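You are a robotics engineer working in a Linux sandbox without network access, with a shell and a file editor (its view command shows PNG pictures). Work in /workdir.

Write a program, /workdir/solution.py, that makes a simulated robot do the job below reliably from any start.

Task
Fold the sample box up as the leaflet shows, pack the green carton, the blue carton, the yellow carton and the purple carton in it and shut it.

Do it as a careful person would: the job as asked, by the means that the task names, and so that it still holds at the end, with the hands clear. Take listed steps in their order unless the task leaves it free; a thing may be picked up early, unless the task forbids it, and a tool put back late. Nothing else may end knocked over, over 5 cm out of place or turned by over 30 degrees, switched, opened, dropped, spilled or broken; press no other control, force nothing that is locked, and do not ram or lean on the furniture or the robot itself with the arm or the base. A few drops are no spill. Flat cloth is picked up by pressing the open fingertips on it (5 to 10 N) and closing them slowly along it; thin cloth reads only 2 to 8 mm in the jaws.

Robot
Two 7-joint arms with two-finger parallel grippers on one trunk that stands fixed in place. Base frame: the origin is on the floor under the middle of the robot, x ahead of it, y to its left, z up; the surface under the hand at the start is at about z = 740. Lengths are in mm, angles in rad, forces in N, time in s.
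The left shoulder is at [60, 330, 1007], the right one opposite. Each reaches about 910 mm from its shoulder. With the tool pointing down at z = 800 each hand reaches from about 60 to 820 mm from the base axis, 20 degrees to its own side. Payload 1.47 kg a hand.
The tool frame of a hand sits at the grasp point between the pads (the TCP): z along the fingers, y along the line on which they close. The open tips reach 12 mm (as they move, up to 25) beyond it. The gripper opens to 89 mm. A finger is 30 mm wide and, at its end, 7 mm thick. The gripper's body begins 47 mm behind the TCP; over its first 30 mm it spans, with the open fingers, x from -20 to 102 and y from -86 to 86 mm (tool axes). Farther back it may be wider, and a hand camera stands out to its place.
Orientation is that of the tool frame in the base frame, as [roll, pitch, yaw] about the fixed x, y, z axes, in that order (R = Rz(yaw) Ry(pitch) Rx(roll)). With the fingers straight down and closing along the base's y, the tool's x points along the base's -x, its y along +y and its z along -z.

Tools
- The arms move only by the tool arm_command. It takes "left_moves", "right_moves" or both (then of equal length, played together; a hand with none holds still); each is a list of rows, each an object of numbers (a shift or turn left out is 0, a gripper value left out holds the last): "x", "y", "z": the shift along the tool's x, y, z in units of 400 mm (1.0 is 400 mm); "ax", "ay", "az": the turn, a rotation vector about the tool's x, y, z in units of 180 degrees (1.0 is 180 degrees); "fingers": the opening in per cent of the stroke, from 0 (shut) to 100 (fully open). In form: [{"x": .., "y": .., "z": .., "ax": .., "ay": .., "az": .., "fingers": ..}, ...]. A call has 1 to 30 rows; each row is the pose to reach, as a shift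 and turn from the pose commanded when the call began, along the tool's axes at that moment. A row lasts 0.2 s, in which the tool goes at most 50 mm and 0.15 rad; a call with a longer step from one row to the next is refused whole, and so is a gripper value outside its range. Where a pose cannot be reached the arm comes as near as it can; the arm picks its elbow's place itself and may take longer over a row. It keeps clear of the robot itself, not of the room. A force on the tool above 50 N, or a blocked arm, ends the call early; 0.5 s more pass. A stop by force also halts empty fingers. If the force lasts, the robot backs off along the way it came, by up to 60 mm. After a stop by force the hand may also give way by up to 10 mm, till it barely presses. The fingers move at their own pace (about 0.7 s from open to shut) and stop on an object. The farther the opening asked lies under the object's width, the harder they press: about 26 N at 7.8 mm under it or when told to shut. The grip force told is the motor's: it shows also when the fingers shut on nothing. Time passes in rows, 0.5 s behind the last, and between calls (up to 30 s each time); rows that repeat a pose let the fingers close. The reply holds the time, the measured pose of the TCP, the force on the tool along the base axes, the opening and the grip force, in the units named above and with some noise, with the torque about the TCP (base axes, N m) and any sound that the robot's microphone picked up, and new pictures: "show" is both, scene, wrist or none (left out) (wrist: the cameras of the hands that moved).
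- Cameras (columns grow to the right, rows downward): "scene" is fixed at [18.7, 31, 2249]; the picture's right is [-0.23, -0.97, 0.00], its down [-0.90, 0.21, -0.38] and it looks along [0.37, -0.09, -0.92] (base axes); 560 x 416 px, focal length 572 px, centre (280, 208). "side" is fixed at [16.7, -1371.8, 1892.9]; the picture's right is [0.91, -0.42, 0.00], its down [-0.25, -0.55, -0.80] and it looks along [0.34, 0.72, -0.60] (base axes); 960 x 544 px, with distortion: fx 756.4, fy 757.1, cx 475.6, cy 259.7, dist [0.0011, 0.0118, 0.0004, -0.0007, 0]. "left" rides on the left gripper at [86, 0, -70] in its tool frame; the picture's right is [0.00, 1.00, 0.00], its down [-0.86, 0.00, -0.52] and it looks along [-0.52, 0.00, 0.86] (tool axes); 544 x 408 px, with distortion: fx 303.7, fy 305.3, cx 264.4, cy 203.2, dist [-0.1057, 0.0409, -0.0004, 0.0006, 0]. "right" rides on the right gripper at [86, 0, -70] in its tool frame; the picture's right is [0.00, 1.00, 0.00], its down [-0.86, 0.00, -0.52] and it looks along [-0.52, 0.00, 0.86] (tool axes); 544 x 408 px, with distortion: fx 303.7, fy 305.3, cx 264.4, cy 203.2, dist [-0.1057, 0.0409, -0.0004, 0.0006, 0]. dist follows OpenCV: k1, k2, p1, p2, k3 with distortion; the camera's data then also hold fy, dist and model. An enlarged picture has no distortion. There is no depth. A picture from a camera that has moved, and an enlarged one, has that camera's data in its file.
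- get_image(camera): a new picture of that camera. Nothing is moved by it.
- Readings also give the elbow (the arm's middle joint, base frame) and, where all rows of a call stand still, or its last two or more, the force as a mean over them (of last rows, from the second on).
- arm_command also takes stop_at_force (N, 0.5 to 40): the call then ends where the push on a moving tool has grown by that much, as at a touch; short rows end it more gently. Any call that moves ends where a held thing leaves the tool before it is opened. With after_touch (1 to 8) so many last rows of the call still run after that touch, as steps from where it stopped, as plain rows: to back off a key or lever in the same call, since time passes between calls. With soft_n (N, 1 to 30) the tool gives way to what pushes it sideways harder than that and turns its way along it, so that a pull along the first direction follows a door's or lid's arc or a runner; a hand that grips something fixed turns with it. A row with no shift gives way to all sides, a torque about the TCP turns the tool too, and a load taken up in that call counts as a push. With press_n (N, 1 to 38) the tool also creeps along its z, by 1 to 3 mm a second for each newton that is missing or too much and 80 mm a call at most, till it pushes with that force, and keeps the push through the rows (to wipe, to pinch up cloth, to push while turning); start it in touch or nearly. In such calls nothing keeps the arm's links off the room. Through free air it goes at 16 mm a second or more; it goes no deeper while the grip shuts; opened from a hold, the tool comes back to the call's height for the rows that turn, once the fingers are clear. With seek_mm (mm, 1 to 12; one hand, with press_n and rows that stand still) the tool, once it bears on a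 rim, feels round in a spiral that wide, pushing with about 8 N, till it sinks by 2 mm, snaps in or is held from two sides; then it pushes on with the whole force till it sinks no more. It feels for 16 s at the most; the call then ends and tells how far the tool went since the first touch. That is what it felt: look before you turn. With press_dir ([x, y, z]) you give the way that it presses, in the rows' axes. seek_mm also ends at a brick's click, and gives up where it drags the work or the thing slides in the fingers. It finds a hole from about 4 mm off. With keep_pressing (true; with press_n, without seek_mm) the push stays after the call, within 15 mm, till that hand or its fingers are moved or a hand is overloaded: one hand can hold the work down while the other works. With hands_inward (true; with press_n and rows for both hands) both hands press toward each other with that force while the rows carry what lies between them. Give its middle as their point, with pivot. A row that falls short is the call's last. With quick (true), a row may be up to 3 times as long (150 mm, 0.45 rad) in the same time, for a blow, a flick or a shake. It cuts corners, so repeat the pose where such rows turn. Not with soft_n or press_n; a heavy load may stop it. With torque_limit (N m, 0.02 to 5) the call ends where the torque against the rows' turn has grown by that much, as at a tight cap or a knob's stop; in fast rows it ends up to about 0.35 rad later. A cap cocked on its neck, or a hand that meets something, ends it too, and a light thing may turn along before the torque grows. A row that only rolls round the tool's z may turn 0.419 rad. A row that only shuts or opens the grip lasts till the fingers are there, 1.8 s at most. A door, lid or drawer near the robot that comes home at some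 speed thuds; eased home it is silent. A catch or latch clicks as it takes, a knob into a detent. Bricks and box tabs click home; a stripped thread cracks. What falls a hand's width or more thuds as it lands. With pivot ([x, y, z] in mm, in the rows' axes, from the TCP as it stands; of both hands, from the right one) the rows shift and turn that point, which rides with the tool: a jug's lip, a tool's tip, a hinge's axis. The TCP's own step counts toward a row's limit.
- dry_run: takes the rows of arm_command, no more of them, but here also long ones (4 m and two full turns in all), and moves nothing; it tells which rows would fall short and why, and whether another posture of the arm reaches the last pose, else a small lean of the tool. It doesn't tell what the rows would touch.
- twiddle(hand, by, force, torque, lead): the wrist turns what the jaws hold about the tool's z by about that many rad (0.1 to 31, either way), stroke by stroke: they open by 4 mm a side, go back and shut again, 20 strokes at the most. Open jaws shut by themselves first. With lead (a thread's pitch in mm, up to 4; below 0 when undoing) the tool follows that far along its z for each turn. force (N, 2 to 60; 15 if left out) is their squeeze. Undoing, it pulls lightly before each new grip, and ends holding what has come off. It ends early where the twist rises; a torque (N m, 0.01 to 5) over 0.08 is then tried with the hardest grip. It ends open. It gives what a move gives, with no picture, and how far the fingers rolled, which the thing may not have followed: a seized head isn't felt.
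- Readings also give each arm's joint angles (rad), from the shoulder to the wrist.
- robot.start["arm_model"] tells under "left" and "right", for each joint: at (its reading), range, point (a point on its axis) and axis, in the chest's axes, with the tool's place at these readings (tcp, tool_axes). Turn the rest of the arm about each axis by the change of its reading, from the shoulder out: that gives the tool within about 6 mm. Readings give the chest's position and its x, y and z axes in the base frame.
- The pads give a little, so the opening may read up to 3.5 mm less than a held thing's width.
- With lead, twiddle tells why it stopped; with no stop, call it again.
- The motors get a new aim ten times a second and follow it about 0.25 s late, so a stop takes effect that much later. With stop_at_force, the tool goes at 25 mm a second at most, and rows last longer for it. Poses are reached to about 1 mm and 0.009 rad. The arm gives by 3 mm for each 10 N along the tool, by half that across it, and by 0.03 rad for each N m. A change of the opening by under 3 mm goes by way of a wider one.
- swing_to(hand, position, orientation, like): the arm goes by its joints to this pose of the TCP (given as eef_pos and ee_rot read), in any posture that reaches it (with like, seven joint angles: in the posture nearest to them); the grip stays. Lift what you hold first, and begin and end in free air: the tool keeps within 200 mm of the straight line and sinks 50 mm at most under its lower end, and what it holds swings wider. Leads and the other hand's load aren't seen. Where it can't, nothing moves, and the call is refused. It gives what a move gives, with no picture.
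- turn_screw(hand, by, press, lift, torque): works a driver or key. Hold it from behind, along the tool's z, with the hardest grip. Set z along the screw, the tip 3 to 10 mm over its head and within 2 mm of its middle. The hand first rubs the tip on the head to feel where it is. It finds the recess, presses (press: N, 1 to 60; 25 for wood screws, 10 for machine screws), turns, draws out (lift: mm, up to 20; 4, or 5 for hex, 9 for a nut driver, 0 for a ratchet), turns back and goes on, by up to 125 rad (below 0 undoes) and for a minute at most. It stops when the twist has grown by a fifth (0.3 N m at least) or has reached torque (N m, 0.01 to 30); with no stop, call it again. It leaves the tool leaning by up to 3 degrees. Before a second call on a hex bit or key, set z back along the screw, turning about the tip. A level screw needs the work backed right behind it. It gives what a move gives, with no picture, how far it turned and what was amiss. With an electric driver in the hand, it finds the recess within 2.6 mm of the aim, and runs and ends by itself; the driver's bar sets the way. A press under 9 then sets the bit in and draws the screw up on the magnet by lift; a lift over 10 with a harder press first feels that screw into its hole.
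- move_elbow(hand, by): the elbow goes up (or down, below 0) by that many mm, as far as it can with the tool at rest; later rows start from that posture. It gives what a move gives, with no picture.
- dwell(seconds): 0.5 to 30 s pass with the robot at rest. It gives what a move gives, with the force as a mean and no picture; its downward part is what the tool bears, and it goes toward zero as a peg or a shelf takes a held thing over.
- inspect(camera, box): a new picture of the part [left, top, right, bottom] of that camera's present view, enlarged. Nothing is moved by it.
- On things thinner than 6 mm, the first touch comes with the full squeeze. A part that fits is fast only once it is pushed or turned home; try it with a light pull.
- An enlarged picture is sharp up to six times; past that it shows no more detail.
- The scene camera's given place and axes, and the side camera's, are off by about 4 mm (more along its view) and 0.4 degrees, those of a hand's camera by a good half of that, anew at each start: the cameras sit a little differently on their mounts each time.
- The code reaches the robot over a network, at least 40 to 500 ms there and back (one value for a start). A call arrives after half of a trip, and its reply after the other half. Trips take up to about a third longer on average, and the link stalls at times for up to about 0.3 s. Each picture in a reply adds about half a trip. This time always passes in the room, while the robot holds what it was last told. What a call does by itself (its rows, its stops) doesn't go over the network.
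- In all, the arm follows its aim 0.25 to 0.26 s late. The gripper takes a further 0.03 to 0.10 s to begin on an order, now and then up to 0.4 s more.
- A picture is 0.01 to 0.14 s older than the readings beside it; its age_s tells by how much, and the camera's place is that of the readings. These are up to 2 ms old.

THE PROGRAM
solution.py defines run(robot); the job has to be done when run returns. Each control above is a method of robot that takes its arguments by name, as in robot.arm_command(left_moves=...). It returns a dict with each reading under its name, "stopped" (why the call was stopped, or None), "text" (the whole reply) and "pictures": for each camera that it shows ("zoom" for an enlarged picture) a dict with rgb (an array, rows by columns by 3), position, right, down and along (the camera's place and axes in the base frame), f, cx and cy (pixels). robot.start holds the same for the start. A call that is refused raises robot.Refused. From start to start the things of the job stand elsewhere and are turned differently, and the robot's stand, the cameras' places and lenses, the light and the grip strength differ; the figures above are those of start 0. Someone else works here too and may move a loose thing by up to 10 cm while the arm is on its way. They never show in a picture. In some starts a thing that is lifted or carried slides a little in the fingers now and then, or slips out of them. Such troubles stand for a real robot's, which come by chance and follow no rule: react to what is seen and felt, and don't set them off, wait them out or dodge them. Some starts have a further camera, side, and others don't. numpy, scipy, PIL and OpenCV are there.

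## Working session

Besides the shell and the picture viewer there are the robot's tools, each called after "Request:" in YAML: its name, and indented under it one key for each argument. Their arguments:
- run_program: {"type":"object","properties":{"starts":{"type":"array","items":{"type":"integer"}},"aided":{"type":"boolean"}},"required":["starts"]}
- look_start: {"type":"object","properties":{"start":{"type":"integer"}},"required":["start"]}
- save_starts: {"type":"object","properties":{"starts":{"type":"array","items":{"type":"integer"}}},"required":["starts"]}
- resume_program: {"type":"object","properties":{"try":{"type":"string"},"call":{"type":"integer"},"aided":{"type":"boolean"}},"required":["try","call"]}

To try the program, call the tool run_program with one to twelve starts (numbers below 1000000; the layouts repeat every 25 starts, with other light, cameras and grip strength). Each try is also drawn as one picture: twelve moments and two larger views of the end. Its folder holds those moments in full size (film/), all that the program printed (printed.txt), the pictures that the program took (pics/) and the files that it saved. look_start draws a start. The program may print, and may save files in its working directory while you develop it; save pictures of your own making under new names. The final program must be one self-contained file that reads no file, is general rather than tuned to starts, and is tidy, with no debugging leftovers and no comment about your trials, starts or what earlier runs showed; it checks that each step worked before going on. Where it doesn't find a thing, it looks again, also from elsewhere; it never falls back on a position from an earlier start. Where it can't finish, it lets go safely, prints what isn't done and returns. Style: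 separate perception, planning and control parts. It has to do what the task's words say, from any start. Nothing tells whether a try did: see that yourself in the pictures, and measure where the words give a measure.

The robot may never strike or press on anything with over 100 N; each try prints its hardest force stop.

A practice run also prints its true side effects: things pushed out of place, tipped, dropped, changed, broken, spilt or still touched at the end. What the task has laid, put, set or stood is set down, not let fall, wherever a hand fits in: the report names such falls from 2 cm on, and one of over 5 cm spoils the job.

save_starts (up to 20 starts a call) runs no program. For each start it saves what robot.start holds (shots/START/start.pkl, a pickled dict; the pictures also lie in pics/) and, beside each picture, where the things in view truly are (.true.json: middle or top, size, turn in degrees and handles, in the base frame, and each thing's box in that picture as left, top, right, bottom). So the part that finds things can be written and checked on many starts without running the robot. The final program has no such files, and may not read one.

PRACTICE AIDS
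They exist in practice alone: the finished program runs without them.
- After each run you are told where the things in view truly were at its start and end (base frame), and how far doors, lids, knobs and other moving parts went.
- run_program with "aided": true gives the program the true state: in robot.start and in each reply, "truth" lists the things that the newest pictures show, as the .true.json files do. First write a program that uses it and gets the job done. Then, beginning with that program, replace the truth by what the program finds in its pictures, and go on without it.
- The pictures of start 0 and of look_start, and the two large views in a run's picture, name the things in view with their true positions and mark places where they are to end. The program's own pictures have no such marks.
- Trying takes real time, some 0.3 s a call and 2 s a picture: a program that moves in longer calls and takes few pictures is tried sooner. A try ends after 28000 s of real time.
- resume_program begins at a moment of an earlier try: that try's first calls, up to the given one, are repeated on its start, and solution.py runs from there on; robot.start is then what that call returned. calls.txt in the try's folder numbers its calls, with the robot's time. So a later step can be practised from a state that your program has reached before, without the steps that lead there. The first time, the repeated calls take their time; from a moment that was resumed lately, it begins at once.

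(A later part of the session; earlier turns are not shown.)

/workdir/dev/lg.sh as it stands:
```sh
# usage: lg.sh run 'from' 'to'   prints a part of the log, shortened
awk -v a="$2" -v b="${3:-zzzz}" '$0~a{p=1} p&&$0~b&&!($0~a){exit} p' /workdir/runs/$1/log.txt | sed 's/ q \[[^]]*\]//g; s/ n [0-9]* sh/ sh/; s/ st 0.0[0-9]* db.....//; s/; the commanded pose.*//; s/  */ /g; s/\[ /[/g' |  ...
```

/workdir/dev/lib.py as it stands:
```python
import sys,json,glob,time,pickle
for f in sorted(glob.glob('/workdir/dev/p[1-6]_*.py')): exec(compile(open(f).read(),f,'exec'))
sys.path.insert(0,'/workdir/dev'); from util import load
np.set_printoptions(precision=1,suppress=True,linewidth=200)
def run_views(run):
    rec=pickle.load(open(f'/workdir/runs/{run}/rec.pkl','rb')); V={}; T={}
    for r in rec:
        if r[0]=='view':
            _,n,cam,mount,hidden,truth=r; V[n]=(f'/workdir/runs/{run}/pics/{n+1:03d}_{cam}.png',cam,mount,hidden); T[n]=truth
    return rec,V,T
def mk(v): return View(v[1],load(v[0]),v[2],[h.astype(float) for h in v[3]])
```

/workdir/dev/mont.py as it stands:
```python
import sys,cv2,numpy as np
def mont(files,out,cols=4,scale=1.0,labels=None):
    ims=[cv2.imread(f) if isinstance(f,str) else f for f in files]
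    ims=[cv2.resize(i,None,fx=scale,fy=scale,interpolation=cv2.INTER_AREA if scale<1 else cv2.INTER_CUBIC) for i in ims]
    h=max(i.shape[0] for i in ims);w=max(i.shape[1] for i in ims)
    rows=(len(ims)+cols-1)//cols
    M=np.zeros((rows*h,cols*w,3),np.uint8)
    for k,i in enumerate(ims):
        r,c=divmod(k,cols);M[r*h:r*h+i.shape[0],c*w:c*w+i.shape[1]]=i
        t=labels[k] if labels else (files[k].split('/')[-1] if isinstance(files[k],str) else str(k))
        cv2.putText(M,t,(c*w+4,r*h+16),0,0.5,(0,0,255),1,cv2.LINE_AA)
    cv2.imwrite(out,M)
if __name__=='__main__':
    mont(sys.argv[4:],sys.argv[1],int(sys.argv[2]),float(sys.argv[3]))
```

```bash
cd /workdir; sh dev/lg.sh 046_start6 'STEP lay_out  0' | grep -v 'retire\|take_up\|pick\|put\|carry'; echo; sh dev/lg.sh 046_start10 'STEP pack green 0' | tail -22
```

```text
 8 13 STEP lay_out 0
 11 24 SHOWS purple True ('475 -192 60', array([-3.2, 2.1, -0.4]), (750.0, 0))
 11 24 PICK purple right 70.0 ('478 -192 60', array([-0.1, 1.8, -0.2]), (750.0, 0))
 21 47 . sight/travel L tip [62. 78.7 244.8] F [0.3 0.4 0.3] w 88.9
 22 47 SEE ok at 508 3 86.6 moved [-3.5 -0.4 -0.2] err [0.8 1.4 -0.3] sh 0.85 
 24 54 . slide/travel L tip [136.5 29.2 10. ] F [1.3 -0.5 0.1] w 39.6 R tip [-133.1 29.7 8. ] F [-0.6 -0.2 0.4] w 39.5
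 25 57 . align/slide L tip [120.7 31.1 3. ] F [9.1 0.8 -0.3] w 41.7 R tip [-119.8 29.3 2.6] F [-9.4 1.4 3.3] w 41.4
 26 61 . align/slide L tip [36.5 -48.1 4.1] F [3.7 -5.5 0.3] w 41.3 R tip [-114.7 139.4 2.4] F [-7.7 3.8 9. ] w 41.2
 27 62 . align/slide L tip [42.9 -55.8 3.1] F [-0. 0.7 1. ] w 39.5 R tip [-120.2 149. 2.3] F [-0.4 -0.9 1.6] w 39.6
 29 69 . sight/travel R tip [-57.2 7.9 246.2] F [-0.2 -0.1 -0.6] w 88.7
 30 69 SEE ok at 480 -60 34.9 moved [3.1 -1.9 -0.1] err [1.3 -1.6 -0.2] sh 0.88 
 32 76 . slide/travel L tip [0.5 221. 2.9] F [0.2 -1.6 1.2] w 40.2 R tip [2.5 -125.5 10.5] F [-0.7 0.2 0.2] w 40.0
 33 78 . align/slide L tip [1.3 203.7 5.3] F [-0.8 3.4 6.6] w 40.9 R tip [-0.5 -112.9 2.4] F [-0.6 -7.6 2.3] w 41.2
 34 84 . align/slide L tip [154.4 48.4 5.7] F [-0.6 -0.4 0.1] w 40.0 R tip [-157.5 51.7 1.3] F [-0.4 -1.4 5.4] w 40.8
 35 85 . align/slide L tip [170.8 50.2 5.6] F [0.4 1.2 0.3] w 40.0 R tip [-173.1 52.1 1.2] F [1.7 0.7 2.9] w 40.8
 37 92 . sight/travel R tip [41.7 -10.1 244.9] F [-0.3 -0.4 -0.9] w 89.0
 38 92 SEE UNSURE at 421 -35 -58.3 moved [9.1 12.3 -3.3] err [16.8 -13. -42.7] sh 0.07 
 39 94 . sight/travel R tip [57.6 -78.4 283.1] F [-0.2 0. -0.5] w 89.0
 40 94 SEE UNSURE at 422 -33 -56.3 moved [10.2 13.9 -1.3] err [16.1 -9.9 -40.6] sh 0.09 st 0.106 db 0.43 
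 40 94 SETBACK the box is not where it was
 41 96 . back_off L tip [-246.8 307. 189.7] F [0.3 -0.7 -0.1] w 88.8 R tip [57.6 -78.4 282.9] F [-0.5 -0.7 0.3] w 89.0
 42 97 . back_off L tip [-246.6 306.9 189.8] F [-0.9 -0.2 -0.8] w 88.8 R tip [57.6 -78.4 282.9] F [0.6 0.7 0. ] w 89.0
 45 105 . survey/travel L tip [-173.4 125.9 412.6] F [0.3 -0.1 0. ] w 88.8 R tip [103.7 -66.5 415.3] F [-0.5 -0.5 0.3] w 89.0
 48 108 . survey/travel L tip [-104.3 231.9 395.8] F [0.7 -0.2 -0.3] w 88.8 R tip [177.7 36. 394.8] F [0.3 -0.1 0.1] w 89.0
 50 108 SEE ok at 433 -37 -15.7 moved [1.1 -0.7 0.3] err [-2.4 0.8 0.1] sh 0.67 
 50 108 STEP lay_out 1
 54 118 SHOWS green True ('381 227 73', array([-2.6, -4.4, -9. ]), (750.0, 0))
 54 118 PICK green left 70.0 ('384 230 82', array([0.4, -0.7, 0.5]), (750.0, 0))
 60 134 ! stopped in row 12 (left hand): the force on the tool changed by as much as was asked
 64 142 . sight/travel R tip [-4.3 -20.4 246.3] F [-0.3 0.4 0.7] w 89.0
 65 142 SEE ok at 438 -39 -15.5 moved [4.5 -2.3 0.1] err [2.5 -0. 0.1] sh 0.93 
 67 149 . slide/travel L tip [2.3 220.3 9.6] F [0.2 -0.5 0.3] w 40.1 R tip [-2.2 -131. 10.9] F [0.2 0.1 0.9] w 40.1
 68 152 . align/slide L tip [-0.6 203.6 5.7] F [0.6 1.7 4.5] w 40.4 R tip [1.3 -108.6 2.8] F [0.4 -5.3 6.9] w 41.6
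 68 152 SETBACK the box is not between the hands
 69 154 . back_off L tip [-0.3 204.1 7.4] F [0. -0.5 -0.2] w 52.1 R tip [1. -108.7 4.3] F [0.5 0.2 -0.4] w 52.7
 70 156 . back_off L tip [0. 202.9 93.3] F [-0.2 0. -0.4] w 52.1 R tip [1. -106.6 92.3] F [0.3 1. 0.8] w 52.7
 72 162 . survey/travel L tip [-150.4 268.8 417.2] F [-0.2 0.7 1. ] w 88.5 R tip [-14.7 -234.7 408.8] F [-0.5 -0.2 -0.2] w 88.9
 75 165 . survey/travel L tip [-34. 318. 406.8] F [-1. 0.2 0.3] w 88.5 R tip [113.8 -215.7 411.1] F [-0.4 0.1 0.6] w 88.9
 77 165 SEE ok at 433 -31 -15.9 moved [-2.8 1. -0.3] err [-3.3 1.2 0.1] sh 0.68 
 77 165 STEP lay_out 2
 81 175 SHOWS blue True ('494 260 60', array([1.5, 2.6, -0.4]), (750.0, 0))
 81 175 PICK blue left 70.0 ('493 257 60', array([-0.2, -0.4, 0.2]), (750.0, 0))
 87 189 ! stopped in row 12 (left hand): the force on the tool changed by as much as was asked
 91 198 . sight/travel R tip [-2.4 -22.4 244.5] F [0.2 -0.2 0.1] w 88.9
 92 198 SEE ok at 438 -33 -15.7 moved [5.1 -2.5 0.2] err [2.1 0.1 0.1] sh 0.94 
 94 206 . slide/travel L tip [0.1 221.8 9.8] F [0.8 -0.1 -0.2] w 39.2 R tip [2.4 -125.6 9.1] F [0.9 -0.6 -0.1] w 39.6
 95 208 . align/slide L tip [-0.3 206.7 3.1] F [0.2 6.2 0. ] w 40.9 R tip [-1.3 -114.2 2.4] F [-0.1 -11.9 10.1] w 41.9
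 96 212 . align/slide L tip [106.6 136.1 5.4] F [-1. 0.7 4.1] w 39.6 R tip [-92.7 -103.9 3.4] F [1.2 -4.6 10.1] w 40.5
 97 213 . align/slide L tip [115.9 147.2 2.9] F [-0.4 -0.5 2.1] w 39.8 R tip [-102.2 -115.2 1.2] F [-0.2 -0.2 2.4] w 39.8
 99 220 . sight/travel R tip [36.8 -11.7 244.7] F [0.5 -0.6 -0.2] w 88.8
 100 220 SEE UNSURE at 421 -47 -55.3 moved [9.2 0.3 -0.3] err [3.5 -7.5 -14.4] sh 0.12 
 101 222 . sight/travel R tip [58.2 -79. 279.4] F [0.1 0.2 -0.4] w 88.8
 102 222 SEE UNSURE at 421 -48 -54.0 moved [9.7 -0.9 1. ] err [3.7 -8.1 -13. ] sh 0.13 
 102 222 SETBACK the box is not where it was
 103 224 . back_off L tip [-245.8 305.1 186.7] F [-0.6 0.7 0.1] w 88.8 R tip [58.2 -78.8 279.5] F [-0.1 0.2 0.8] w 88.8
 104 225 . back_off L tip [-245.8 305.1 186.7] F [-0.2 -0.7 0.4] w 88.8 R tip [58.1 -78.9 279.5] F [-0.3 0.6 0.1] w 88.8
 107 232 . back_off L tip [-246. 305.3 186.7] F [-0.5 0.3 -0.8] w 88.8 R tip [293.7 -73.2 187.8] F [0.5 -0.6 0.7] w 88.8
 108 233 . back_off L tip [-246.1 305.4 186.7] F [0.1 -0.2 -0.3] w 88.8 R tip [293.7 -73.2 187.7] F [1.1 -0.8 -0.4] w 88.8

 193 500 PICK green left 70.0 ('540 228 90', array([-0.5, -1.8, 0.3]), (750.0, 0))
 194 503 . pick/travel L tip [-250.3 87.1 38. ] F [0.1 -0.2 0.1] w 88.8
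 195 505 . _pick/pick L tip [-246.6 88.3 12.8] F [0.3 -0.2 -0.3] w 88.8
 196 507 . _pick/pick L tip [-246.6 88.3 6.8] F [0.6 0. 0.9] w 70.0
 197 508 . _pick/pick L tip [-246.7 88.2 52.2] F [-0. 0.1 -2.2] w 70.0
 198 512 . carry/travel L tip [-208.6 1.9 51.5] F [-0.4 0.2 -0.6] w 70.0
 200 515 . sight/travel R tip [65.8 15.6 247. ] F [0. -0.3 -0.2] w 88.9
 201 515 SEE ok at 443 -17 -92.1 moved [-0.2 0.1 0. ] err [2.1 -1.1 0.1] sh 0.95 bw=12/12 lid=15/? rs=97/91
 202 518 . pack/retire R tip [312.1 88.1 186.3] F [0.3 0.5 0.5] w 88.9
 203 520 . carry/travel L tip [-45.8 26.7 52.5] F [-0.1 0.4 -0.9] w 70.0
 204 523 . pack/put L tip [-48. 26. 10.1] F [0.1 0.5 0.2] w 70.0
 205 524 . pack/put L tip [-47.7 26. 12. ] F [0.6 -0.1 -0.1] w 76.3
 206 526 . pack/put L tip [-45.7 25. 58.4] F [0. -0.1 -0.2] w 76.3
 207 528 . sight/travel L tip [-30.4 -10.1 250.9] F [-0.5 0.8 0.6] w 89.0
 208 528 SEE ok at 443 -16 -92.3 moved [-0.4 1.2 -0.1] err [0.8 -1.5 0.1] sh 0.86 bw=14/? lid=15/? rw=94/90
 208 528 SHOWS green False ('471 30 -2', array([-3.5, 1.2, -0.3]), (753.0, 0))
 208 528 NOT DONE pack green
 208 528 STEP pack green 1
 208 528 SETBACK there is no way to put a carton aside
 209 530 . back_off L tip [-29.3 -9.7 250.8] F [-0.5 -0.3 -0.3] w 89.0 R tip [312.8 89.1 186.5] F [-0.9 -0.3 -0.2] w 88.9
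 210 531 . back_off L tip [-29.3 -9.7 250.8] F [0.1 0.8 -0.6] w 89.0 R tip [312.8 89.1 186.5] F [-0.2 -0. -0.1] w 88.9
 211 534 . back_off/retire L tip [-355.2 66.4 191.5] F [-0. 0.7 0.4] w 89.0
```

```bash
cd /workdir; sh dev/lg.sh 046_start5 'STEP fold_back  0' 'STEP fold_wing right' | grep -v retire; echo; sh dev/lg.sh 046_start5 'STEP shut  0' 'STEP shut  2'| grep -v retire
```

```text
 139 328 STEP fold_back 0
 141 333 . hold/release L tip [-37.4 16.7 14.9] F [-0.1 -0.7 0. ] w 0.0
 142 337 . hold/travel L tip [-30. -22.3 15.9] F [-0. -0.2 0.1] w 0.0
 143 340 . hold_floor/hold L tip [-30. -22.5 5.6] F [-4. -3.3 22. ] w 0.0
 144 341 . hold/bear L tip [-30. -22.4 5.5] F [-4.5 -4.8 30.2] w 0.0
 145 343 . sight/travel (l F [-4.6 -4.7 29.6]) R tip [64. 0.1 244.9] F [0.5 0.5 0.1] w 88.7
 146 343 SEE ok at 489 -20 271.5 moved [-1.6 0.1 -0.1] err [1.4 -1. -0.1] sh 0.95 bw=0/0 lid=-0/? ls=96/90 rs=95/91
 147 349 . pry_lid/travel (l F [-4. -2.9 28.7]) R tip [123. 170.7 9.5] F [0.6 -0.1 0.1] w 49.8
 148 352 . pry_lid/push_edge (l F [-3.2 -4.8 29.4]) R tip [122. 161.6 3.6] F [3.8 8.5 0.6] w 51.8
 149 356 . fold_back/pry_lid (l F [-3.5 -5.4 28.8]) R tip [120. 49.9 119. ] F [3.3 2.3 4. ] w 50.6
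 150 358 . fold_back/pry_lid (l F [-3.7 -4.8 28.6]) R tip [193.1 136.5 85.2] F [0. 0.1 0. ] w 50.2
 151 362 . sight/travel (l F [-2.9 -4. 28.7]) R tip [62.8 0.3 244.6] F [0.1 -1.3 -0.6] w 88.6
 152 362 SEE ok at 488 -22 270.2 moved [-1. -1.7 -1.3] err [1.4 -0.8 0.1] sh 0.89 bw=12/13 lid=28/? ls=96/90 rs=95/91
 153 366 . raise_back/travel (l F [-2.6 -4.2 29. ]) R tip [70.8 177.8 71.7] F [-0.5 -0.6 -0.1] w 84.9
 154 370 . fold_back/raise_back (l F [-2.2 -4.6 27.2]) R tip [69. 22.5 124. ] F [0.7 1.9 -0.2] w 85.3
 155 372 . raise_back/pinch (l F [-2.6 -4. 27.8]) R tip [68.8 65.7 124.6] F [-1.3 2.1 2.2] w 4.1
 156 376 . fold_back/raise_back (l F [-1.7 -4.1 28.5]) R tip [69.8 41.5 132.4] F [-2. 2.9 -5.7] w 3.3
 157 378 . fold_back/raise_back (l F [-1. -3.4 28.4]) R tip [69.8 42.4 131.9] F [0.9 1. 0.6] w 14.1
 158 379 . fold_back/raise_back (l F [-1.4 -4.3 27.3]) R tip [68.9 42.1 135.2] F [-1.2 1. 0.7] w 39.9
 159 381 . raise_back/pinch (l F [-0.9 -3.4 27.6]) R tip [71. 61.7 132.8] F [0.6 1.7 1.5] w 3.5
 160 383 . fold_back/raise_back (l F [-0.6 -1.8 26.7]) R tip [71.2 202.8 10. ] F [1.2 4.9 3. ] w 2.8
 161 385 . hold/release L tip [-31.9 -20.8 18.1] F [-0.7 -0.8 0.2] w 0.0
 162 388 . hold/travel L tip [-53.1 135.6 15.3] F [0.3 -0.3 -0.9] w 0.0 (r F [0.1 -1. 2.9])
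 163 390 . hold_lid/hold L tip [-51.5 137.5 7.5] F [-1.3 -1.6 9. ] w 0.0 (r F [2.3 1.9 0.8])
 164 391 . hold/bear L tip [-51.5 137.6 7. ] F [-1.4 -4.2 13.5] w 0.0
 165 392 . fold_back/crease_flap (l F [0.7 -0.6 1.6]) R tip [70.9 199.3 6.2] F [0.6 0.9 0.6] w 13.6
 165 392 ! stopped in row 1 (left hand): the force on the tool passed its limit at 50 N (the readings are from after the stop)
 165 392 SETBACK stopped in row 1 (left hand): the force on the tool passed its limit at 50 N (the readings are from after the stop)
 166 393 . back_off/release L tip [-51.8 137.1 15.8] F [-0.1 -0.1 0.5] w 0.0
 167 394 . back_off L tip [-51.7 137.2 15.2] F [-0.7 0.1 0. ] w 11.8 R tip [70.7 198.9 6.2] F [0.6 0.1 0.3] w 26.2
 168 396 . back_off L tip [-52.1 136.3 90.1] F [-0.7 0.6 0.9] w 11.8 R tip [71.4 199.8 89. ] F [0.4 -0.1 -0.2] w 26.4
 170 403 STEP fold_back 1
 171 407 . hold/travel L tip [-32.7 -19.2 16.5] F [-0.7 -0.8 0.2] w 0.0
 172 410 . hold_floor/hold L tip [-29.5 -21.6 5.4] F [-3.8 -3. 22.1] w 0.0
 173 411 . hold/bear L tip [-29.5 -21.6 5.2] F [-6.1 -5.4 30.9] w 0.0
 174 413 . sight/travel (l F [-4.2 -3. 29.5]) R tip [64.2 0.8 242.9] F [0.1 -0.1 0.2] w 88.9
 175 413 SEE ok at 484 -22 269.3 moved [-4. -0. -0.9] err [1.4 -0.8 0.2] sh 0.92 bw=10/11 lid=16/? ls=96/90 rs=95/90
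 176 419 . pry_lid/travel (l F [-3.5 -2.8 30.2]) R tip [121.5 172.6 11.7] F [-0.3 -0.4 0.9] w 50.0
 177 421 . pry_lid/push_edge (l F [-4.4 -4.6 29.8]) R tip [120.6 162.2 3.3] F [1.8 7.7 0.9] w 51.7
 178 422 . fold_back/pry_lid (l F [-1.3 -1.9 1.9]) R tip [121.5 161.2 3.6] F [0.3 -0.2 0.9] w 49.9
 178 422 ! stopped in row 3 (right hand): the held thing left the tool
 179 424 . fold_back/pry_lid L tip [-28.5 -17.9 5.4] F [-5.6 -6.3 32.1] w 0.0
 180 427 . fold_back/pry_lid (l F [-4.5 -5.9 31.5]) R tip [121.1 47.9 118.5] F [0.3 1.5 0.5] w 49.9
 181 430 . fold_back/pry_lid (l F [-3.9 -5.4 31.4]) R tip [193.6 137.4 84.3] F [-0.9 -0.2 -0.3] w 49.9
 182 434 . sight/travel (l F [-3.3 -4.3 31.9]) R tip [64.5 3.9 243.9] F [-1.2 0.1 0.3] w 88.9
 183 434 SEE ok at 482 -23 268.2 moved [-1.7 -0.8 -1.1] err [1.2 -0.9 0.1] sh 0.90 bw=15/17 lid=23/? ls=96/90 rs=95/90
 184 438 . raise_back/travel (l F [-4.5 -4.3 30.8]) R tip [70.9 179.5 73.2] F [-0.1 -0.3 -0.4] w 84.8
 185 441 . fold_back/raise_back (l F [-4. -4.7 30.2]) R tip [70.4 22.1 125.6] F [1.4 -0.6 3.9] w 85.9
 186 444 . raise_back/pinch (l F [-3.1 -4.3 30.6]) R tip [70.4 64.2 125.3] F [0.1 1.4 3.8] w 3.2
 187 448 . fold_back/raise_back (l F [-3.3 -3.9 30.4]) R tip [70.9 38.6 150.2] F [-2.8 1.9 -6.8] w 3.2
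 188 450 . fold_back/raise_back (l F [-3.1 -3. 30. ]) R tip [71.1 38.3 148.4] F [-0.2 1.2 0.4] w 14.4
 189 451 . fold_back/raise_back (l F [-2. -3.6 29.8]) R tip [70. 42.1 134.1] F [0.3 0.2 1. ] w 39.8
 190 453 . raise_back/pinch (l F [-2.8 -3.2 29.5]) R tip [70.4 62.6 132.8] F [0.3 0.5 1.7] w 3.1
 191 455 . fold_back/raise_back (l F [-3.3 -3.8 30. ]) R tip [71.4 203.1 9.5] F [3.4 6.1 1.2] w 3.1
 192 457 . hold/release L tip [-29.9 -16.8 15.3] F [-0.1 -0.4 0.2] w 0.0 (r F [0.5 0.6 2.9])
 193 460 . hold/travel L tip [-52. 138. 14.9] F [-0.2 -0.8 -0.8] w 0.0 (r F [0.3 -0.1 4.1])
 194 462 . hold_lid/hold L tip [-51.3 137. 5.8] F [-0.8 -2.2 8.7] w 0.0
 195 463 . hold/bear L tip [-51.3 137. 5.7] F [0.1 -2.2 11.6] w 0.0 (r F [-0.1 0.2 3.7])
 196 464 . fold_back/crease_flap (l F [-2. -2.6 11.6]) R tip [68. 200.2 7.2] F [-0.9 3. 2.2] w 14.4
 197 466 . fold_back/crease_flap (l F [-1.4 -3.4 13.2]) R tip [36.6 182. 22.7] F [1.2 2.5 0.7] w 45.2
 198 467 . fold_back/crease_flap (l F [-1.2 -3.9 13.7]) R tip [36.4 171.5 24.4] F [2.1 5.6 0. ] w 45.8
 199 470 . fold_back/crease_flap (l F [-1.2 -3.2 13.5]) R tip [36.1 192.9 67.6] F [0.5 -0.2 0.1] w 44.2
 199 470 STEP fold_flap 0
 200 471 . hold_lid/bear L tip [-51.2 136.6 5.4] F [-1.8 -4. 26.2] w 0.0
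 201 475 . sight/travel (l F [-2.5 -4.7 25.2]) R tip [54.8 92.1 247.8] F [0.6 0. 0. ] w 88.4
 202 475 SEE ok at 478 -18 267.1 moved [-3.9 4.4 -1.1] err [0.6 -0.7 -0.4] sh 0.95 bw=0/9 lid=0/7 fl=56/54 ls=96/90

 301 681 STEP shut 0
 303 691 . swing_over/travel L tip [-34.2 -84.6 53.1] F [-0.2 -0.3 -0.3] w 0.2 R tip [18.4 183.5 25.8] F [0.3 -0.2 -0.2] w 79.5
 304 691 . swing_over/travel L tip [-34.1 -84.5 53.1] F [-0.2 0.1 -0.3] w 0.2 R tip [18.4 183.6 26. ] F [0.2 0.1 -0.9] w 79.5
 305 694 . shut/swing_over L tip [-17.4 -78.2 22.7] F [0.4 -0.9 0.3] w 0.2 R tip [21.9 150.1 28.5] F [-0.1 0.5 0.9] w 79.5
 306 697 . shut/swing_over R tip [23.1 28.3 123.2] F [-0. 0.7 -0.5] w 79.5
 307 700 . shut/swing_over (l F [-0.9 -4.5 0.9]) R tip [20.3 -29.7 104.1] F [2.5 4.8 14.2] w 63.9
 307 700 SETBACK the lid is caught on its way down
 308 702 . back_off L tip [-16. -78.1 22.8] F [-0.6 -1.5 1. ] w 11.4 R tip [20. -29.8 108. ] F [0.3 1.4 -0.3] w 76.2
 309 704 . back_off L tip [-16.5 -77.8 92.3] F [0. -0.4 0.3] w 12.1 R tip [19.9 -33.5 103. ] F [-0.8 2.2 6.9] w 77.5
 310 710 STEP shut 1
 311 712 . sight/travel R tip [64.5 4.1 242.8] F [0.2 -0.1 -0.2] w 89.0
 312 712 SEE ok at 465 -21 265.0 moved [-14.1 -0.5 -3. ] err [2.6 -1.3 -0.2] sh 0.63 bw=28/24 lid=22/26 rs=95/90 rw=96/89
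 314 723 . swing_over/travel L tip [-33.4 -86.8 53.5] F [-0.1 -0.3 -0.3] w 0.1 R tip [21.8 153.1 49.2] F [1.2 1.8 2.1] w 79.9
 315 725 . shut/swing_over L tip [-15.7 -77.9 20.7] F [-1.3 -3.1 -0.7] w 0.1 R tip [20.2 142.5 44.7] F [0.6 1.3 2.3] w 79.9
 316 728 . shut/swing_over R tip [21.8 26.9 118.1] F [1.1 1. 0.2] w 79.9
 317 731 . shut/swing_over R tip [20.7 -29.8 98.9] F [3.7 4.1 13.8] w 63.9
 317 731 SETBACK the lid is caught on its way down
 318 734 . back_off L tip [-15.2 -76.2 20.6] F [-0.2 -0. 0.3] w 12.0 R tip [20.6 -29.9 103.5] F [0.6 1. 0.2] w 76.5
 319 735 . back_off L tip [-15.1 -75.8 90. ] F [0.1 -0.3 0.5] w 12.0 R tip [20.5 -34.3 99.4] F [0.2 1.7 6.8] w 77.4
```

```bash
cd /workdir; grep -E '^ *(2[4-7]|3[2-5]|6[78]|9[4-7]) ' runs/046_start6/log.txt | cut -c1-220; ls runs/046_start6/film runs/046_start5/film; python3 dev/mont.py /tmp/m.png 3 0.8 runs/046_start2/pics/0{05_left,06_right,08_left,09_right}.png runs/046_start10/pics/209_left.png runs/046_start5/pics/313_right.png
```

```text
  24    54   . slide/travel  L tip [136.5  29.2  10. ] F [ 1.3 -0.5  0.1] w 39.6 q [0.3 0.3 0.3] R tip [-133.1   29.7    8. ] F [-0.6 -0.2  0.4] w 39.5 q [0.3 0.3 0.4]
  25    57   . align/slide  L tip [120.7  31.1   3. ] F [ 9.1  0.8 -0.3] w 41.7 q [0.3 0.2 0.3] R tip [-119.8   29.3    2.6] F [-9.4  1.4  3.3] w 41.4 q [0.3 0.3 0.5]
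  26    61   . align/slide  L tip [ 36.5 -48.1   4.1] F [ 3.7 -5.5  0.3] w 41.3 q [ 0.7  0.4 -0.3] R tip [-114.7  139.4    2.4] F [-7.7  3.8  9. ] w 41.2 q [0.1 0.2 1.7]
  27    62   . align/slide  L tip [ 42.9 -55.8   3.1] F [-0.   0.7  1. ] w 39.5 q [ 0.7  0.4 -0.3] R tip [-120.2  149.     2.3] F [-0.4 -0.9  1.6] w 39.6 q [0.1 0.2 1.7]
  32    76   . slide/travel  L tip [  0.5 221.    2.9] F [ 0.2 -1.6  1.2] w 40.2 q [0.1 0.7 1.2] R tip [   2.5 -125.5   10.5] F [-0.7  0.2  0.2] w 40.0 q [ 0.5 -0.1 -0.5]
  33    78   . align/slide  L tip [  1.3 203.7   5.3] F [-0.8  3.4  6.6] w 40.9 q [0.1 0.6 1.3] R tip [  -0.5 -112.9    2.4] F [-0.6 -7.6  2.3] w 41.2 q [ 0.5 -0.2 -0.5]
  34    84   . align/slide  L tip [154.4  48.4   5.7] F [-0.6 -0.4  0.1] w 40.0 q [ 0.8  0.6 -0.2] R tip [-157.5   51.7    1.3] F [-0.4 -1.4  5.4] w 40.8 q [ 0.  -0.2  1.7]
  35    85   . align/slide  L tip [170.8  50.2   5.6] F [0.4 1.2 0.3] w 40.0 q [ 0.8  0.6 -0.3] R tip [-173.1   52.1    1.2] F [1.7 0.7 2.9] w 40.8 q [-0.  -0.2  1.8]
  67   149   . slide/travel  L tip [  2.3 220.3   9.6] F [ 0.2 -0.5  0.3] w 40.1 q [0.4 0.6 0.2] R tip [  -2.2 -131.    10.9] F [0.2 0.1 0.9] w 40.1 q [ 0.1 -0.5  0.4]
  68   152   . align/slide  L tip [ -0.6 203.6   5.7] F [0.6 1.7 4.5] w 40.4 q [0.4 0.6 0.2] R tip [   1.3 -108.6    2.8] F [ 0.4 -5.3  6.9] w 41.6 q [ 0.2 -0.5  0.4]
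  68   152 SETBACK the box is not between the hands
  94   206   . slide/travel  L tip [  0.1 221.8   9.8] F [ 0.8 -0.1 -0.2] w 39.2 q [0.4 0.8 0.3] R tip [   2.4 -125.6    9.1] F [ 0.9 -0.6 -0.1] w 39.6 q [ 0.1 -0.6  0.4]
  95   208   . align/slide  L tip [ -0.3 206.7   3.1] F [0.2 6.2 0. ] w 40.9 q [0.5 0.8 0.3] R tip [  -1.3 -114.2    2.4] F [ -0.1 -11.9  10.1] w 41.9 q [ 0.2 -0.6  0.4]
  96   212   . align/slide  L tip [106.6 136.1   5.4] F [-1.   0.7  4.1] w 39.6 q [ 0.8  0.8 -0.2] R tip [ -92.7 -103.9    3.4] F [ 1.2 -4.6 10.1] w 40.5 q [-0.  -0.5  1.7]
  97   213   . align/slide  L tip [115.9 147.2   2.9] F [-0.4 -0.5  2.1] w 39.8 q [ 0.9  0.8 -0.2] R tip [-102.2 -115.2    1.2] F [-0.2 -0.2  2.4] w 39.8 q [-0.  -0.5  1.8]
runs/046_start5/film:
00_0s.png
01_31s.png
02_67s.png
03_95s.png
04_123s.png
05_180s.png
06_235s.png
07_331s.png
08_411s.png
09_510s.png
10_700s.png
11_772s.png

runs/046_start6/film:
00_0s.png
01_21s.png
02_35s.png
03_54s.png
04_69s.png
05_92s.png
06_105s.png
07_130s.png
08_149s.png
09_180s.png
10_202s.png
11_233s.png[ WARN:0@0.044] global loadsave.cpp:275 findDecoder imread_('runs/046_start2/pics/008_left.png'): can't open/read file: check file path/integrity
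[ WARN:0@0.044] global loadsave.cpp:275 findDecoder imread_('runs/046_start2/pics/009_right.png'): can't open/read file: check file path/integrity
[ WARN:0@0.044] global loadsave.cpp:275 findDecoder imread_('runs/046_start10/pics/209_left.png'): can't open/read file: check file path/integrity
[ WARN:0@0.044] global loadsave.cpp:275 findDecoder imread_('runs/046_start5/pics/313_right.png'): can't open/read file: check file path/integrity
Traceback (most recent call last):
  File "/workdir/dev/mont.py", line 14, in <module>
    mont(sys.argv[4:],sys.argv[1],int(sys.argv[2]),float(sys.argv[3]))
    ~~~~^^^^^^^^^^^^^^^^^^^^^^^^^^^^^^^^^^^^^^^^^^^^^^^^^^^^^^^^^^^^^^
  File "/workdir/dev/mont.py", line 4, in mont
    ims=[cv2.resize(i,None,fx=scale,fy=scale,interpolation=cv2.INTER_AREA if scale<1 else cv2.INTER_CUBIC) for i in ims]
         ~~~~~~~~~~^^^^^^^^^^^^^^^^^^^^^^^^^^^^^^^^^^^^^^^^^^^^^^^^^^^^^^^^^^^^^^^^^^^^^^^^^^^^^^^^^^^^^^^
cv2.error: OpenCV(4.12.0) /io/opencv/modules/imgproc/src/resize.cpp:4208: error: (-215:Assertion failed) !ssize.empty() in function 'resize'
```

View /tmp/m.png

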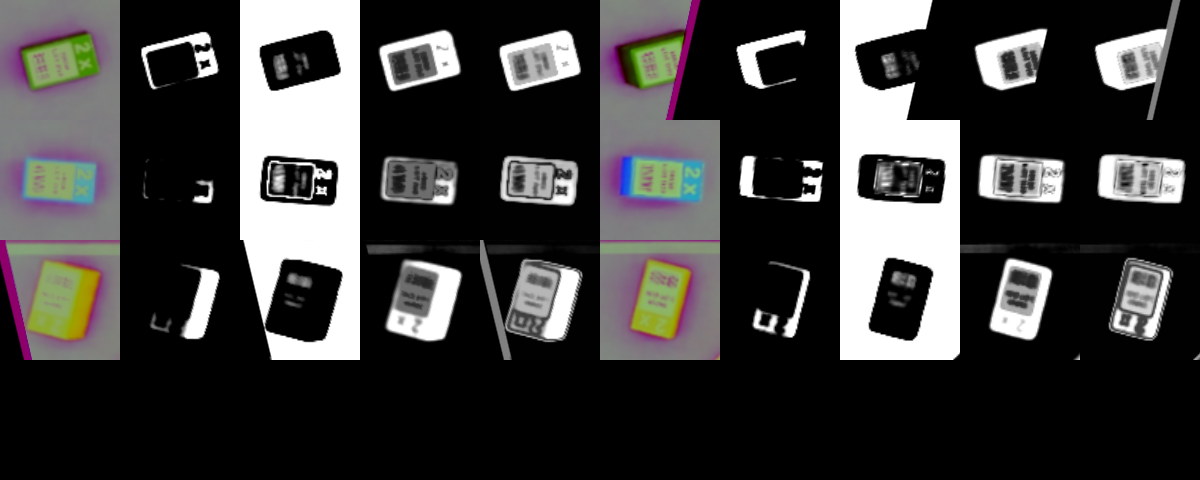

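View /workdir/runs/046_start6/film.png

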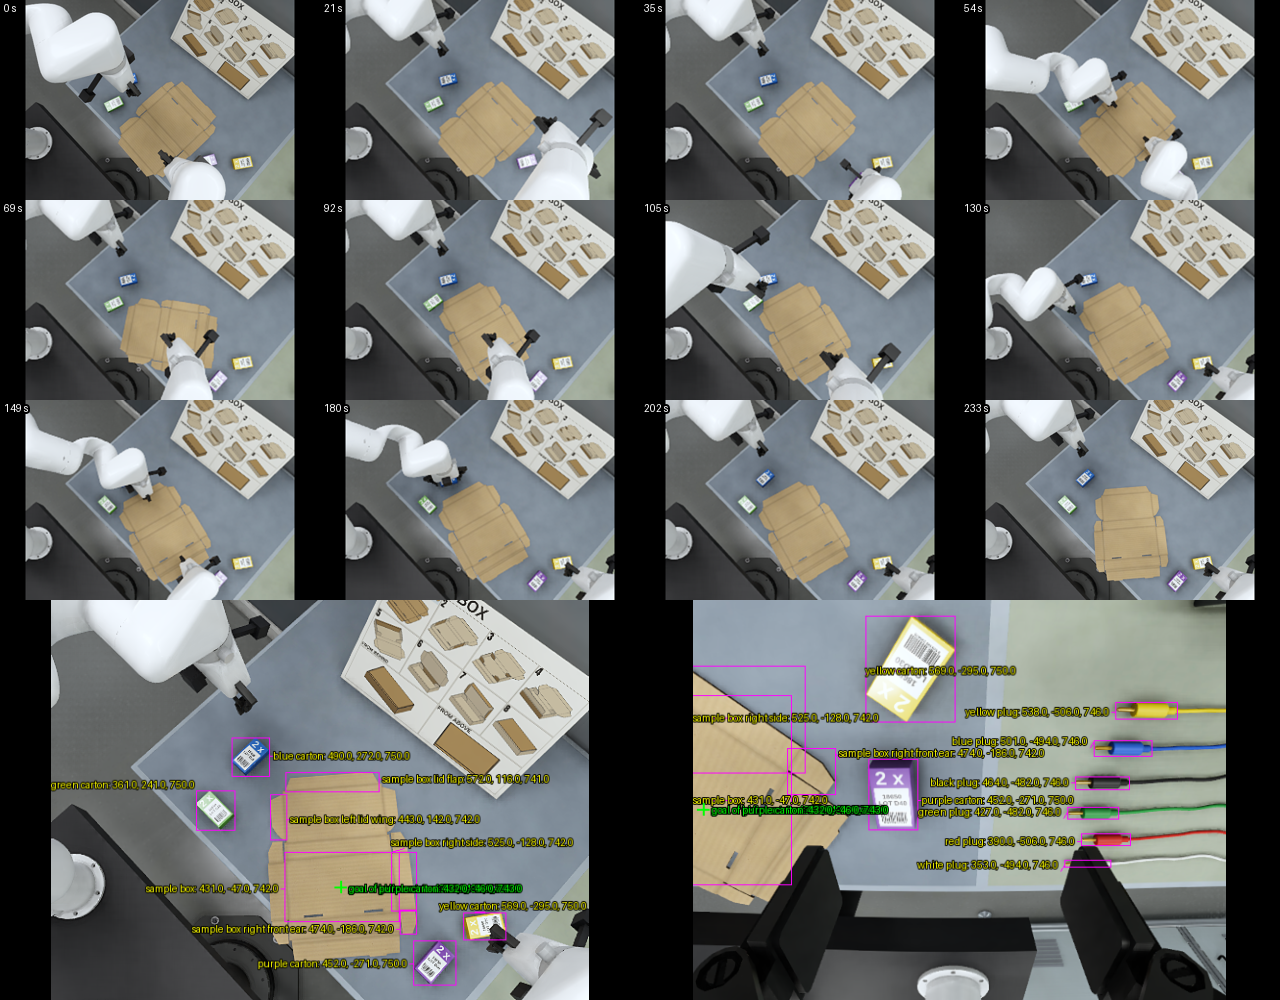

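```bash
cd /workdir; ls runs/046_start6; sed -n '28,36p' runs/046_start6/calls.txt | cut -c1-300; cat runs/046_start6/pics/$(ls runs/046_start6/pics | grep json | sed -n 8p); python3 - <<'EOF'
p='dev/lib.py'; s=open(p).read()
s=s.replace("""V={}; T={}
""","""V={}; T={}
    fs=[f for f in sorted(glob.glob(f'/workdir/runs/{run}/pics/*.png')) if '/000_' not in f and ('left' in f[-10:] or 'right' in f[-10:])]
""").replace("""(f'/workdir/runs/{run}/pics/{n+1:03d}_{cam}.png',cam""","""(fs[len(V)],cam""")
open(p,'w').write(s)
EOF
cat > dev/pic.py <<'EOF'
# pic.py scale cols run:n ...   montage of the program's pictures by call number
exec(open('/workdir/dev/lib.py').read())
from mont import mont
fs=[]
for a in sys.argv[3:]:
    r,n=a.split(':'); fs.append(run_views(r)[1][int(n)][0])
mont(fs,'/tmp/m.png',int(sys.argv[2]),float(sys.argv[1]))
EOF
head -12 runs/046_start2/log.txt | cut -c1-150; cat dev/mont.py | tail -3
```

```text
calls.txt
film
film.png
log.txt
pics
printed.txt
rec.pkl
solution.py
28 65.7 s arm_command
29 69.0 s arm_command
30 69.3 s get_image
31 72.3 s arm_command
32 75.7 s arm_command
33 78.5 s arm_command
34 83.6 s arm_command
35 84.9 s arm_command
36 88.5 s arm_command
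{"position": [570.6, -171.9, 1253.3], "right": [0.0004, -1.0, -0.0027], "down": [-0.9999, -0.0004, -0.012], "along": [0.012, 0.0027, -0.9999], "f": 303.7, "cx": 264.4, "cy": 203.2, "fy": 305.3, "dist": [-0.1057, 0.0409, -0.0004, 0.0006, 0], "model": "radial", "age_s": 0.022}   0     0 STEP take_stock  0
   1     4   . take_stock/swing swing_to L tip [383.7 330.5 348.3] F [0.2 0.6 0.2] w 88.5 q [-0.8 -0.   0. ]
   2     8   . take_stock/swing swing_to R tip [ 383.6 -329.7  348.6] F [-1.3  0.5  0.1] w 88.6 q [-0.8 -0.   0. ]
   3    10   . survey/travel  L tip [417.7 169.2 413.9] F [ 0.3 -0.2 -0.9] w 88.5 q [-0.5  0.3  0.3] R tip [ 416.4 -172.2  413.2] F [-0.7 -0.2 -0.2] w
   6    13   . survey/travel  L tip [539.1 171.9 395.7] F [ 0.1  0.  -0.1] w 88.5 q [-0.3  0.3  0.4] R tip [ 540.6 -168.9  398. ] F [ 0.2 -0.7 -0.9] w
   8    13 SETBACK the edge of the bench was not found
   9    15   . back_off  L tip [539.  171.8 395.9] F [-0.3 -0.6  0.9] w 88.5 q [-0.3  0.3  0.4] R tip [ 540.5 -168.9  398.1] F [ 0.3 -0.7  0. ] w 88.6
  10    16   . back_off  L tip [539.  171.8 395.9] F [-0.8 -0.7 -1. ] w 88.5 q [-0.3  0.3  0.4] R tip [ 540.5 -168.9  398.1] F [-0.5 -1.6  0. ] w 88.6
  11    19   . back_off/retire  L tip [519.6 329.4 189.4] F [-0.3  0.3 -0.1] w 88.5 q [-0.   0.1  0. ] R tip [ 521.  -328.7  187. ] F [-1.   1.2  0.2]
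  11    19 STEP take_stock  1
  12    22   . survey/travel  L tip [363.9 258.2 412.9] F [-0.3  0.5  0.1] w 88.5 q [-0.7  0.2  0.1] R tip [ 362.  -259.   411.7] F [-0.4 -1.1 -0.3] w
  15    25   . survey/travel  L tip [491.2 280.  409.1] F [ 0.4 -0.3 -0.2] w 88.5 q [-0.5  0.2  0.1] R tip [ 490.1 -281.4  410.6] F [ 0.5  0.1 -0.5] w
    cv2.imwrite(out,M)
if __name__=='__main__':
    mont(sys.argv[4:],sys.argv[1],int(sys.argv[2]),float(sys.argv[3]))
```

```bash
cd /workdir; python3 dev/pic.py 0.8 3 046_start2:4 046_start2:5 046_start2:7 046_start2:8 046_start10:208 046_start5:312; python3 dev/mont.py /tmp/m2.png 2 1.0 runs/046_start5/film/1[01]_*.png
```

```text
(no output)
```

View /tmp/m.png

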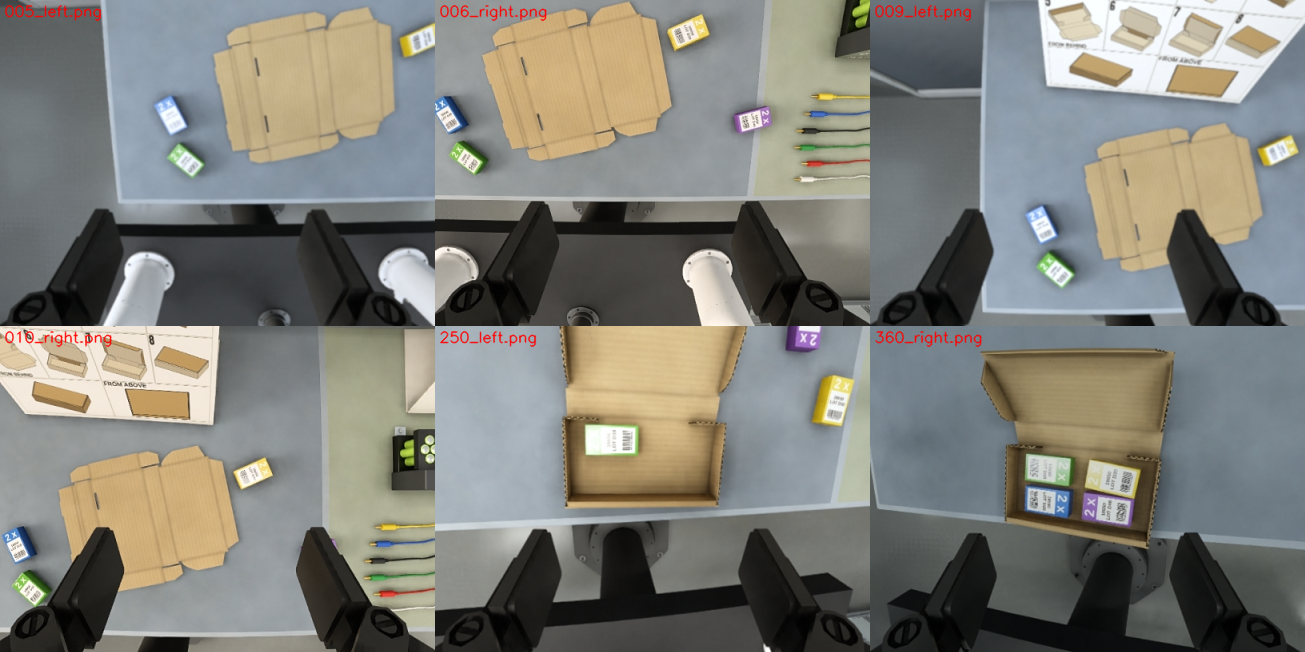

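View /tmp/m2.png

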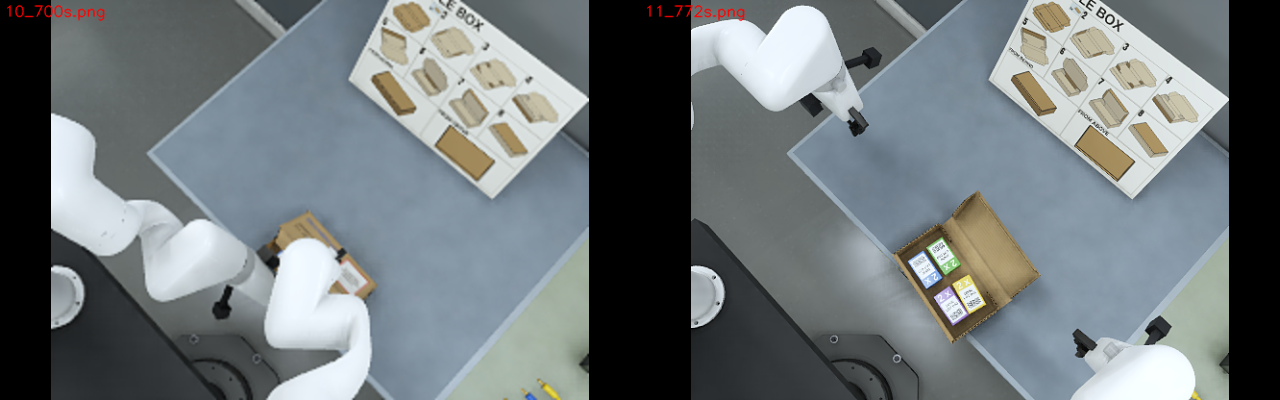

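```bash
cd /workdir; sh dev/lg.sh 046_start3 'STEP pack purple 0' 'STEP shut' | grep -v 'retire' | head -42; echo; sh dev/lg.sh 046_start15 'STEP pack green 0' 'STEP pack blue' | grep -v retire | head -26
```

```text
 234 539 STEP pack purple 0
 235 543 . take_up/travel R tip [264.6 243.4 93.4] F [0.3 0.3 -0.5] w 88.6
 236 543 SHOWS purple True ('643 -289 12', array([1.2, 1.6, 1.3]), (750.0, 0))
 236 543 PICK purple right 70.0 ('642 -292 11', array([-0.3, -1.2, -0.2]), (750.0, 0))
 237 545 . pick/travel R tip [267.4 242.6 37.1] F [1.2 0.2 0.1] w 88.6
 238 546 . _pick/pick R tip [266.3 242. 13.4] F [-1.3 -0. 0.6] w 88.6
 239 548 . _pick/pick R tip [267.1 242.6 7.1] F [0.1 -0.3 -0.3] w 70.1
 240 549 . _pick/pick R tip [267.2 242.1 52.2] F [-0.4 0.6 -1.1] w 70.1
 241 551 . carry/travel R tip [215.9 26.1 49.5] F [-0.1 -0.9 -1.4] w 61.3
 241 551 ! stopped in row 8 (right hand): the held thing left the tool
 241 551 SETBACK stopped in row 8 (right hand): the held thing left the tool
 242 553 . back_off L tip [-352.6 106.3 186.9] F [0.8 -0.9 -0.2] w 88.6 R tip [215.1 29.4 55. ] F [0.4 0.5 0.7] w 73.3
 243 554 . back_off L tip [-352.5 106.3 186.8] F [0.1 1.1 -0.1] w 88.6 R tip [214.3 28.2 99.5] F [-0.5 -0.2 0.3] w 73.3
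 245 556 REFUSED swing_to it found no way there; nothing moved
 245 556 STEP pack purple 1
 246 558 . take_up/travel R tip [267.8 243.3 93.7] F [0.5 0.7 -0.5] w 88.5
 247 558 SHOWS purple False ('642 -292 11', array([35.7, -10.2, 1.8]), (750.0, 0))
 247 558 FIND purple ('605 -283 9', array([-1. , -0.5, -0. ]), (750.0, 0))
 248 560 . take_up/travel R tip [258.3 204.5 93.6] F [-0.3 -0.7 0.4] w 88.5
 249 560 SHOWS purple True ('605 -283 9', array([-1. , -0.5, -0. ]), (750.0, 0))
 249 560 PICK purple right 70.0 ('605 -282 9', array([-1.1, -0.4, -0. ]), (750.0, 0))
 250 562 . pick/travel R tip [257.2 205.7 36.6] F [-0.1 0.1 0.4] w 88.5
 251 564 . _pick/pick R tip [257.6 205.4 14.4] F [0.1 0.7 0.4] w 88.5
 252 565 . _pick/pick R tip [257.6 205.5 6.5] F [0.3 0. 0.6] w 62.2
 252 565 SETBACK the carton is not in the fingers
 253 566 . back_off L tip [-352.6 105.9 187. ] F [0.2 -0.6 -0.1] w 88.6 R tip [257.7 205.5 9.5] F [-0.2 0.7 0.8] w 74.3
 254 569 . back_off L tip [-352.6 105.9 187. ] F [-0.1 0.9 -0.3] w 88.6 R tip [258.6 205.4 98.6] F [-0.2 -0. 0. ] w 74.3
 256 573 STEP pack purple 2
 257 575 . take_up/travel R tip [257.1 205.6 93.1] F [-0.1 -0. -0.2] w 88.9
 258 575 SHOWS purple False ('605 -282 9', array([-72.1, 67.6, -0. ]), (750.0, 0))
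 258 575 FIND purple ('677 -351 8', array([0.1, -1.4, -0.6]), (750.0, 0))
 259 578 . take_up/travel R tip [325.9 279.3 93.2] F [-0.6 -0.1 -0.6] w 88.9
 260 578 SHOWS purple True ('677 -351 8', array([0.1, -1.4, -0.6]), (750.0, 0))
 260 578 PICK purple right 70.0 ('677 -351 8', array([0.2, -1.4, -0.9]), (750.0, 0))
 261 580 . pick/travel R tip [325.4 278.7 38.1] F [0.3 -0.4 0.1] w 88.9
 262 581 . _pick/pick R tip [325.1 279.3 13.5] F [1.3 -0.2 0.5] w 88.9
 263 583 . _pick/pick R tip [325. 279.4 7.5] F [0.5 -0.5 2.1] w 70.1
 264 584 . _pick/pick R tip [325.3 278.8 52.3] F [0.4 0.6 -1. ] w 70.1
 265 587 . carry/travel R tip [211.5 -1.5 51.6] F [0.9 0. -1.6] w 70.1
 267 590 . sight/travel L tip [-65.6 23.5 246.1] F [0.7 -0.4 0.2] w 88.6
 268 590 SEE ok at 405 -19 -91.5 moved [-0.5 1.1 -0.3] err [0.5 -1.5 -0.4] sh 0.91 bw=13/12 lid=13/?
 270 595 . carry/travel R tip [45.7 -18.4 53.6] F [0.4 0. 0. ] w 70.1

 177 436 STEP pack green 0
 181 448 . sight/travel R tip [67.8 5.8 245.5] F [0.3 0.5 0.1] w 89.0
 182 448 SEE ok at 485 -16 -93.3 moved [-0.5 1. -0.3] err [-0.5 -0.7 -0.4] sh 0.98 bw=9/12 lid=18/15 rw=96/92
 184 454 . take_up/travel L tip [-267. 92.3 93.4] F [-0.4 -0. -1.1] w 88.6
 185 454 SHOWS green True ('594 246 15', array([0.4, -1.3, 0.6]), (750.0, 0))
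 185 454 PICK green left 70.0 ('594 247 15', array([0.2, -0.1, 0.6]), (750.0, 0))
 186 456 . pick/travel L tip [-268.7 93.2 38.4] F [0.1 -0.2 -0.7] w 88.6
 187 459 . _pick/pick L tip [-268.4 93.8 13.1] F [0.3 0.4 0.8] w 88.6
 187 459 ! stopped in row 6 (left hand): the force on the tool changed by as much as was asked
 187 459 SETBACK the fingers came down on something
 188 459 . back_off L tip [-268.4 93.7 13.1] F [0.1 0. 0. ] w 88.6 R tip [308.8 53.7 187.5] F [-0.7 -0.8 0.6] w 89.0
 189 462 . back_off L tip [-268.3 92.7 102.8] F [-0.1 0.6 0.2] w 88.6 R tip [308.8 53.7 187.5] F [-0.4 -0.2 0.1] w 89.0
 190 464 STEP pack green 1
 191 467 . take_up/travel L tip [-269.7 93.5 91.9] F [0.5 0.4 0.2] w 88.6
 192 467 SHOWS green False ('594 247 15', array([-2.8, 90.9, -0.4]), (750.0, 0))
 192 467 FIND green ('597 157 14', array([-0.2, 0.9, -0.7]), (750.0, 0))
 193 469 . take_up/travel L tip [-179.1 101.4 92.9] F [-0.5 -0.2 -0.9] w 88.6
 194 469 SHOWS green True ('597 157 14', array([-0.2, 0.9, -0.7]), (750.0, 0))
 194 469 PICK green left 70.0 ('597 156 15', array([0.4, 0.4, -0.5]), (750.0, 0))
 195 471 . pick/travel L tip [-177.1 101.1 38.1] F [-0.6 -0.3 0.1] w 88.6
 196 473 . _pick/pick L tip [-177.8 102.3 13.4] F [0.4 0.2 0.5] w 88.6
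 197 475 . _pick/pick L tip [-177.8 102.4 7.6] F [-0.2 0.1 0.1] w 70.0
 198 476 . _pick/pick L tip [-179.6 102.2 53. ] F [-0.3 0.2 -1.4] w 70.0
 199 478 . carry/travel L tip [-210.6 1.1 53.3] F [-0.5 -0.3 -1.1] w 70.0
 201 480 . sight/travel R tip [67.5 4.9 244.4] F [0.9 -0.1 0.2] w 89.0
 202 480 SEE ok at 486 -16 -93.3 moved [0.2 -0.2 -0. ] err [-0.4 -0.4 -0.5] sh 0.95 bw=8/12 lid=19/? ls=96/91
```

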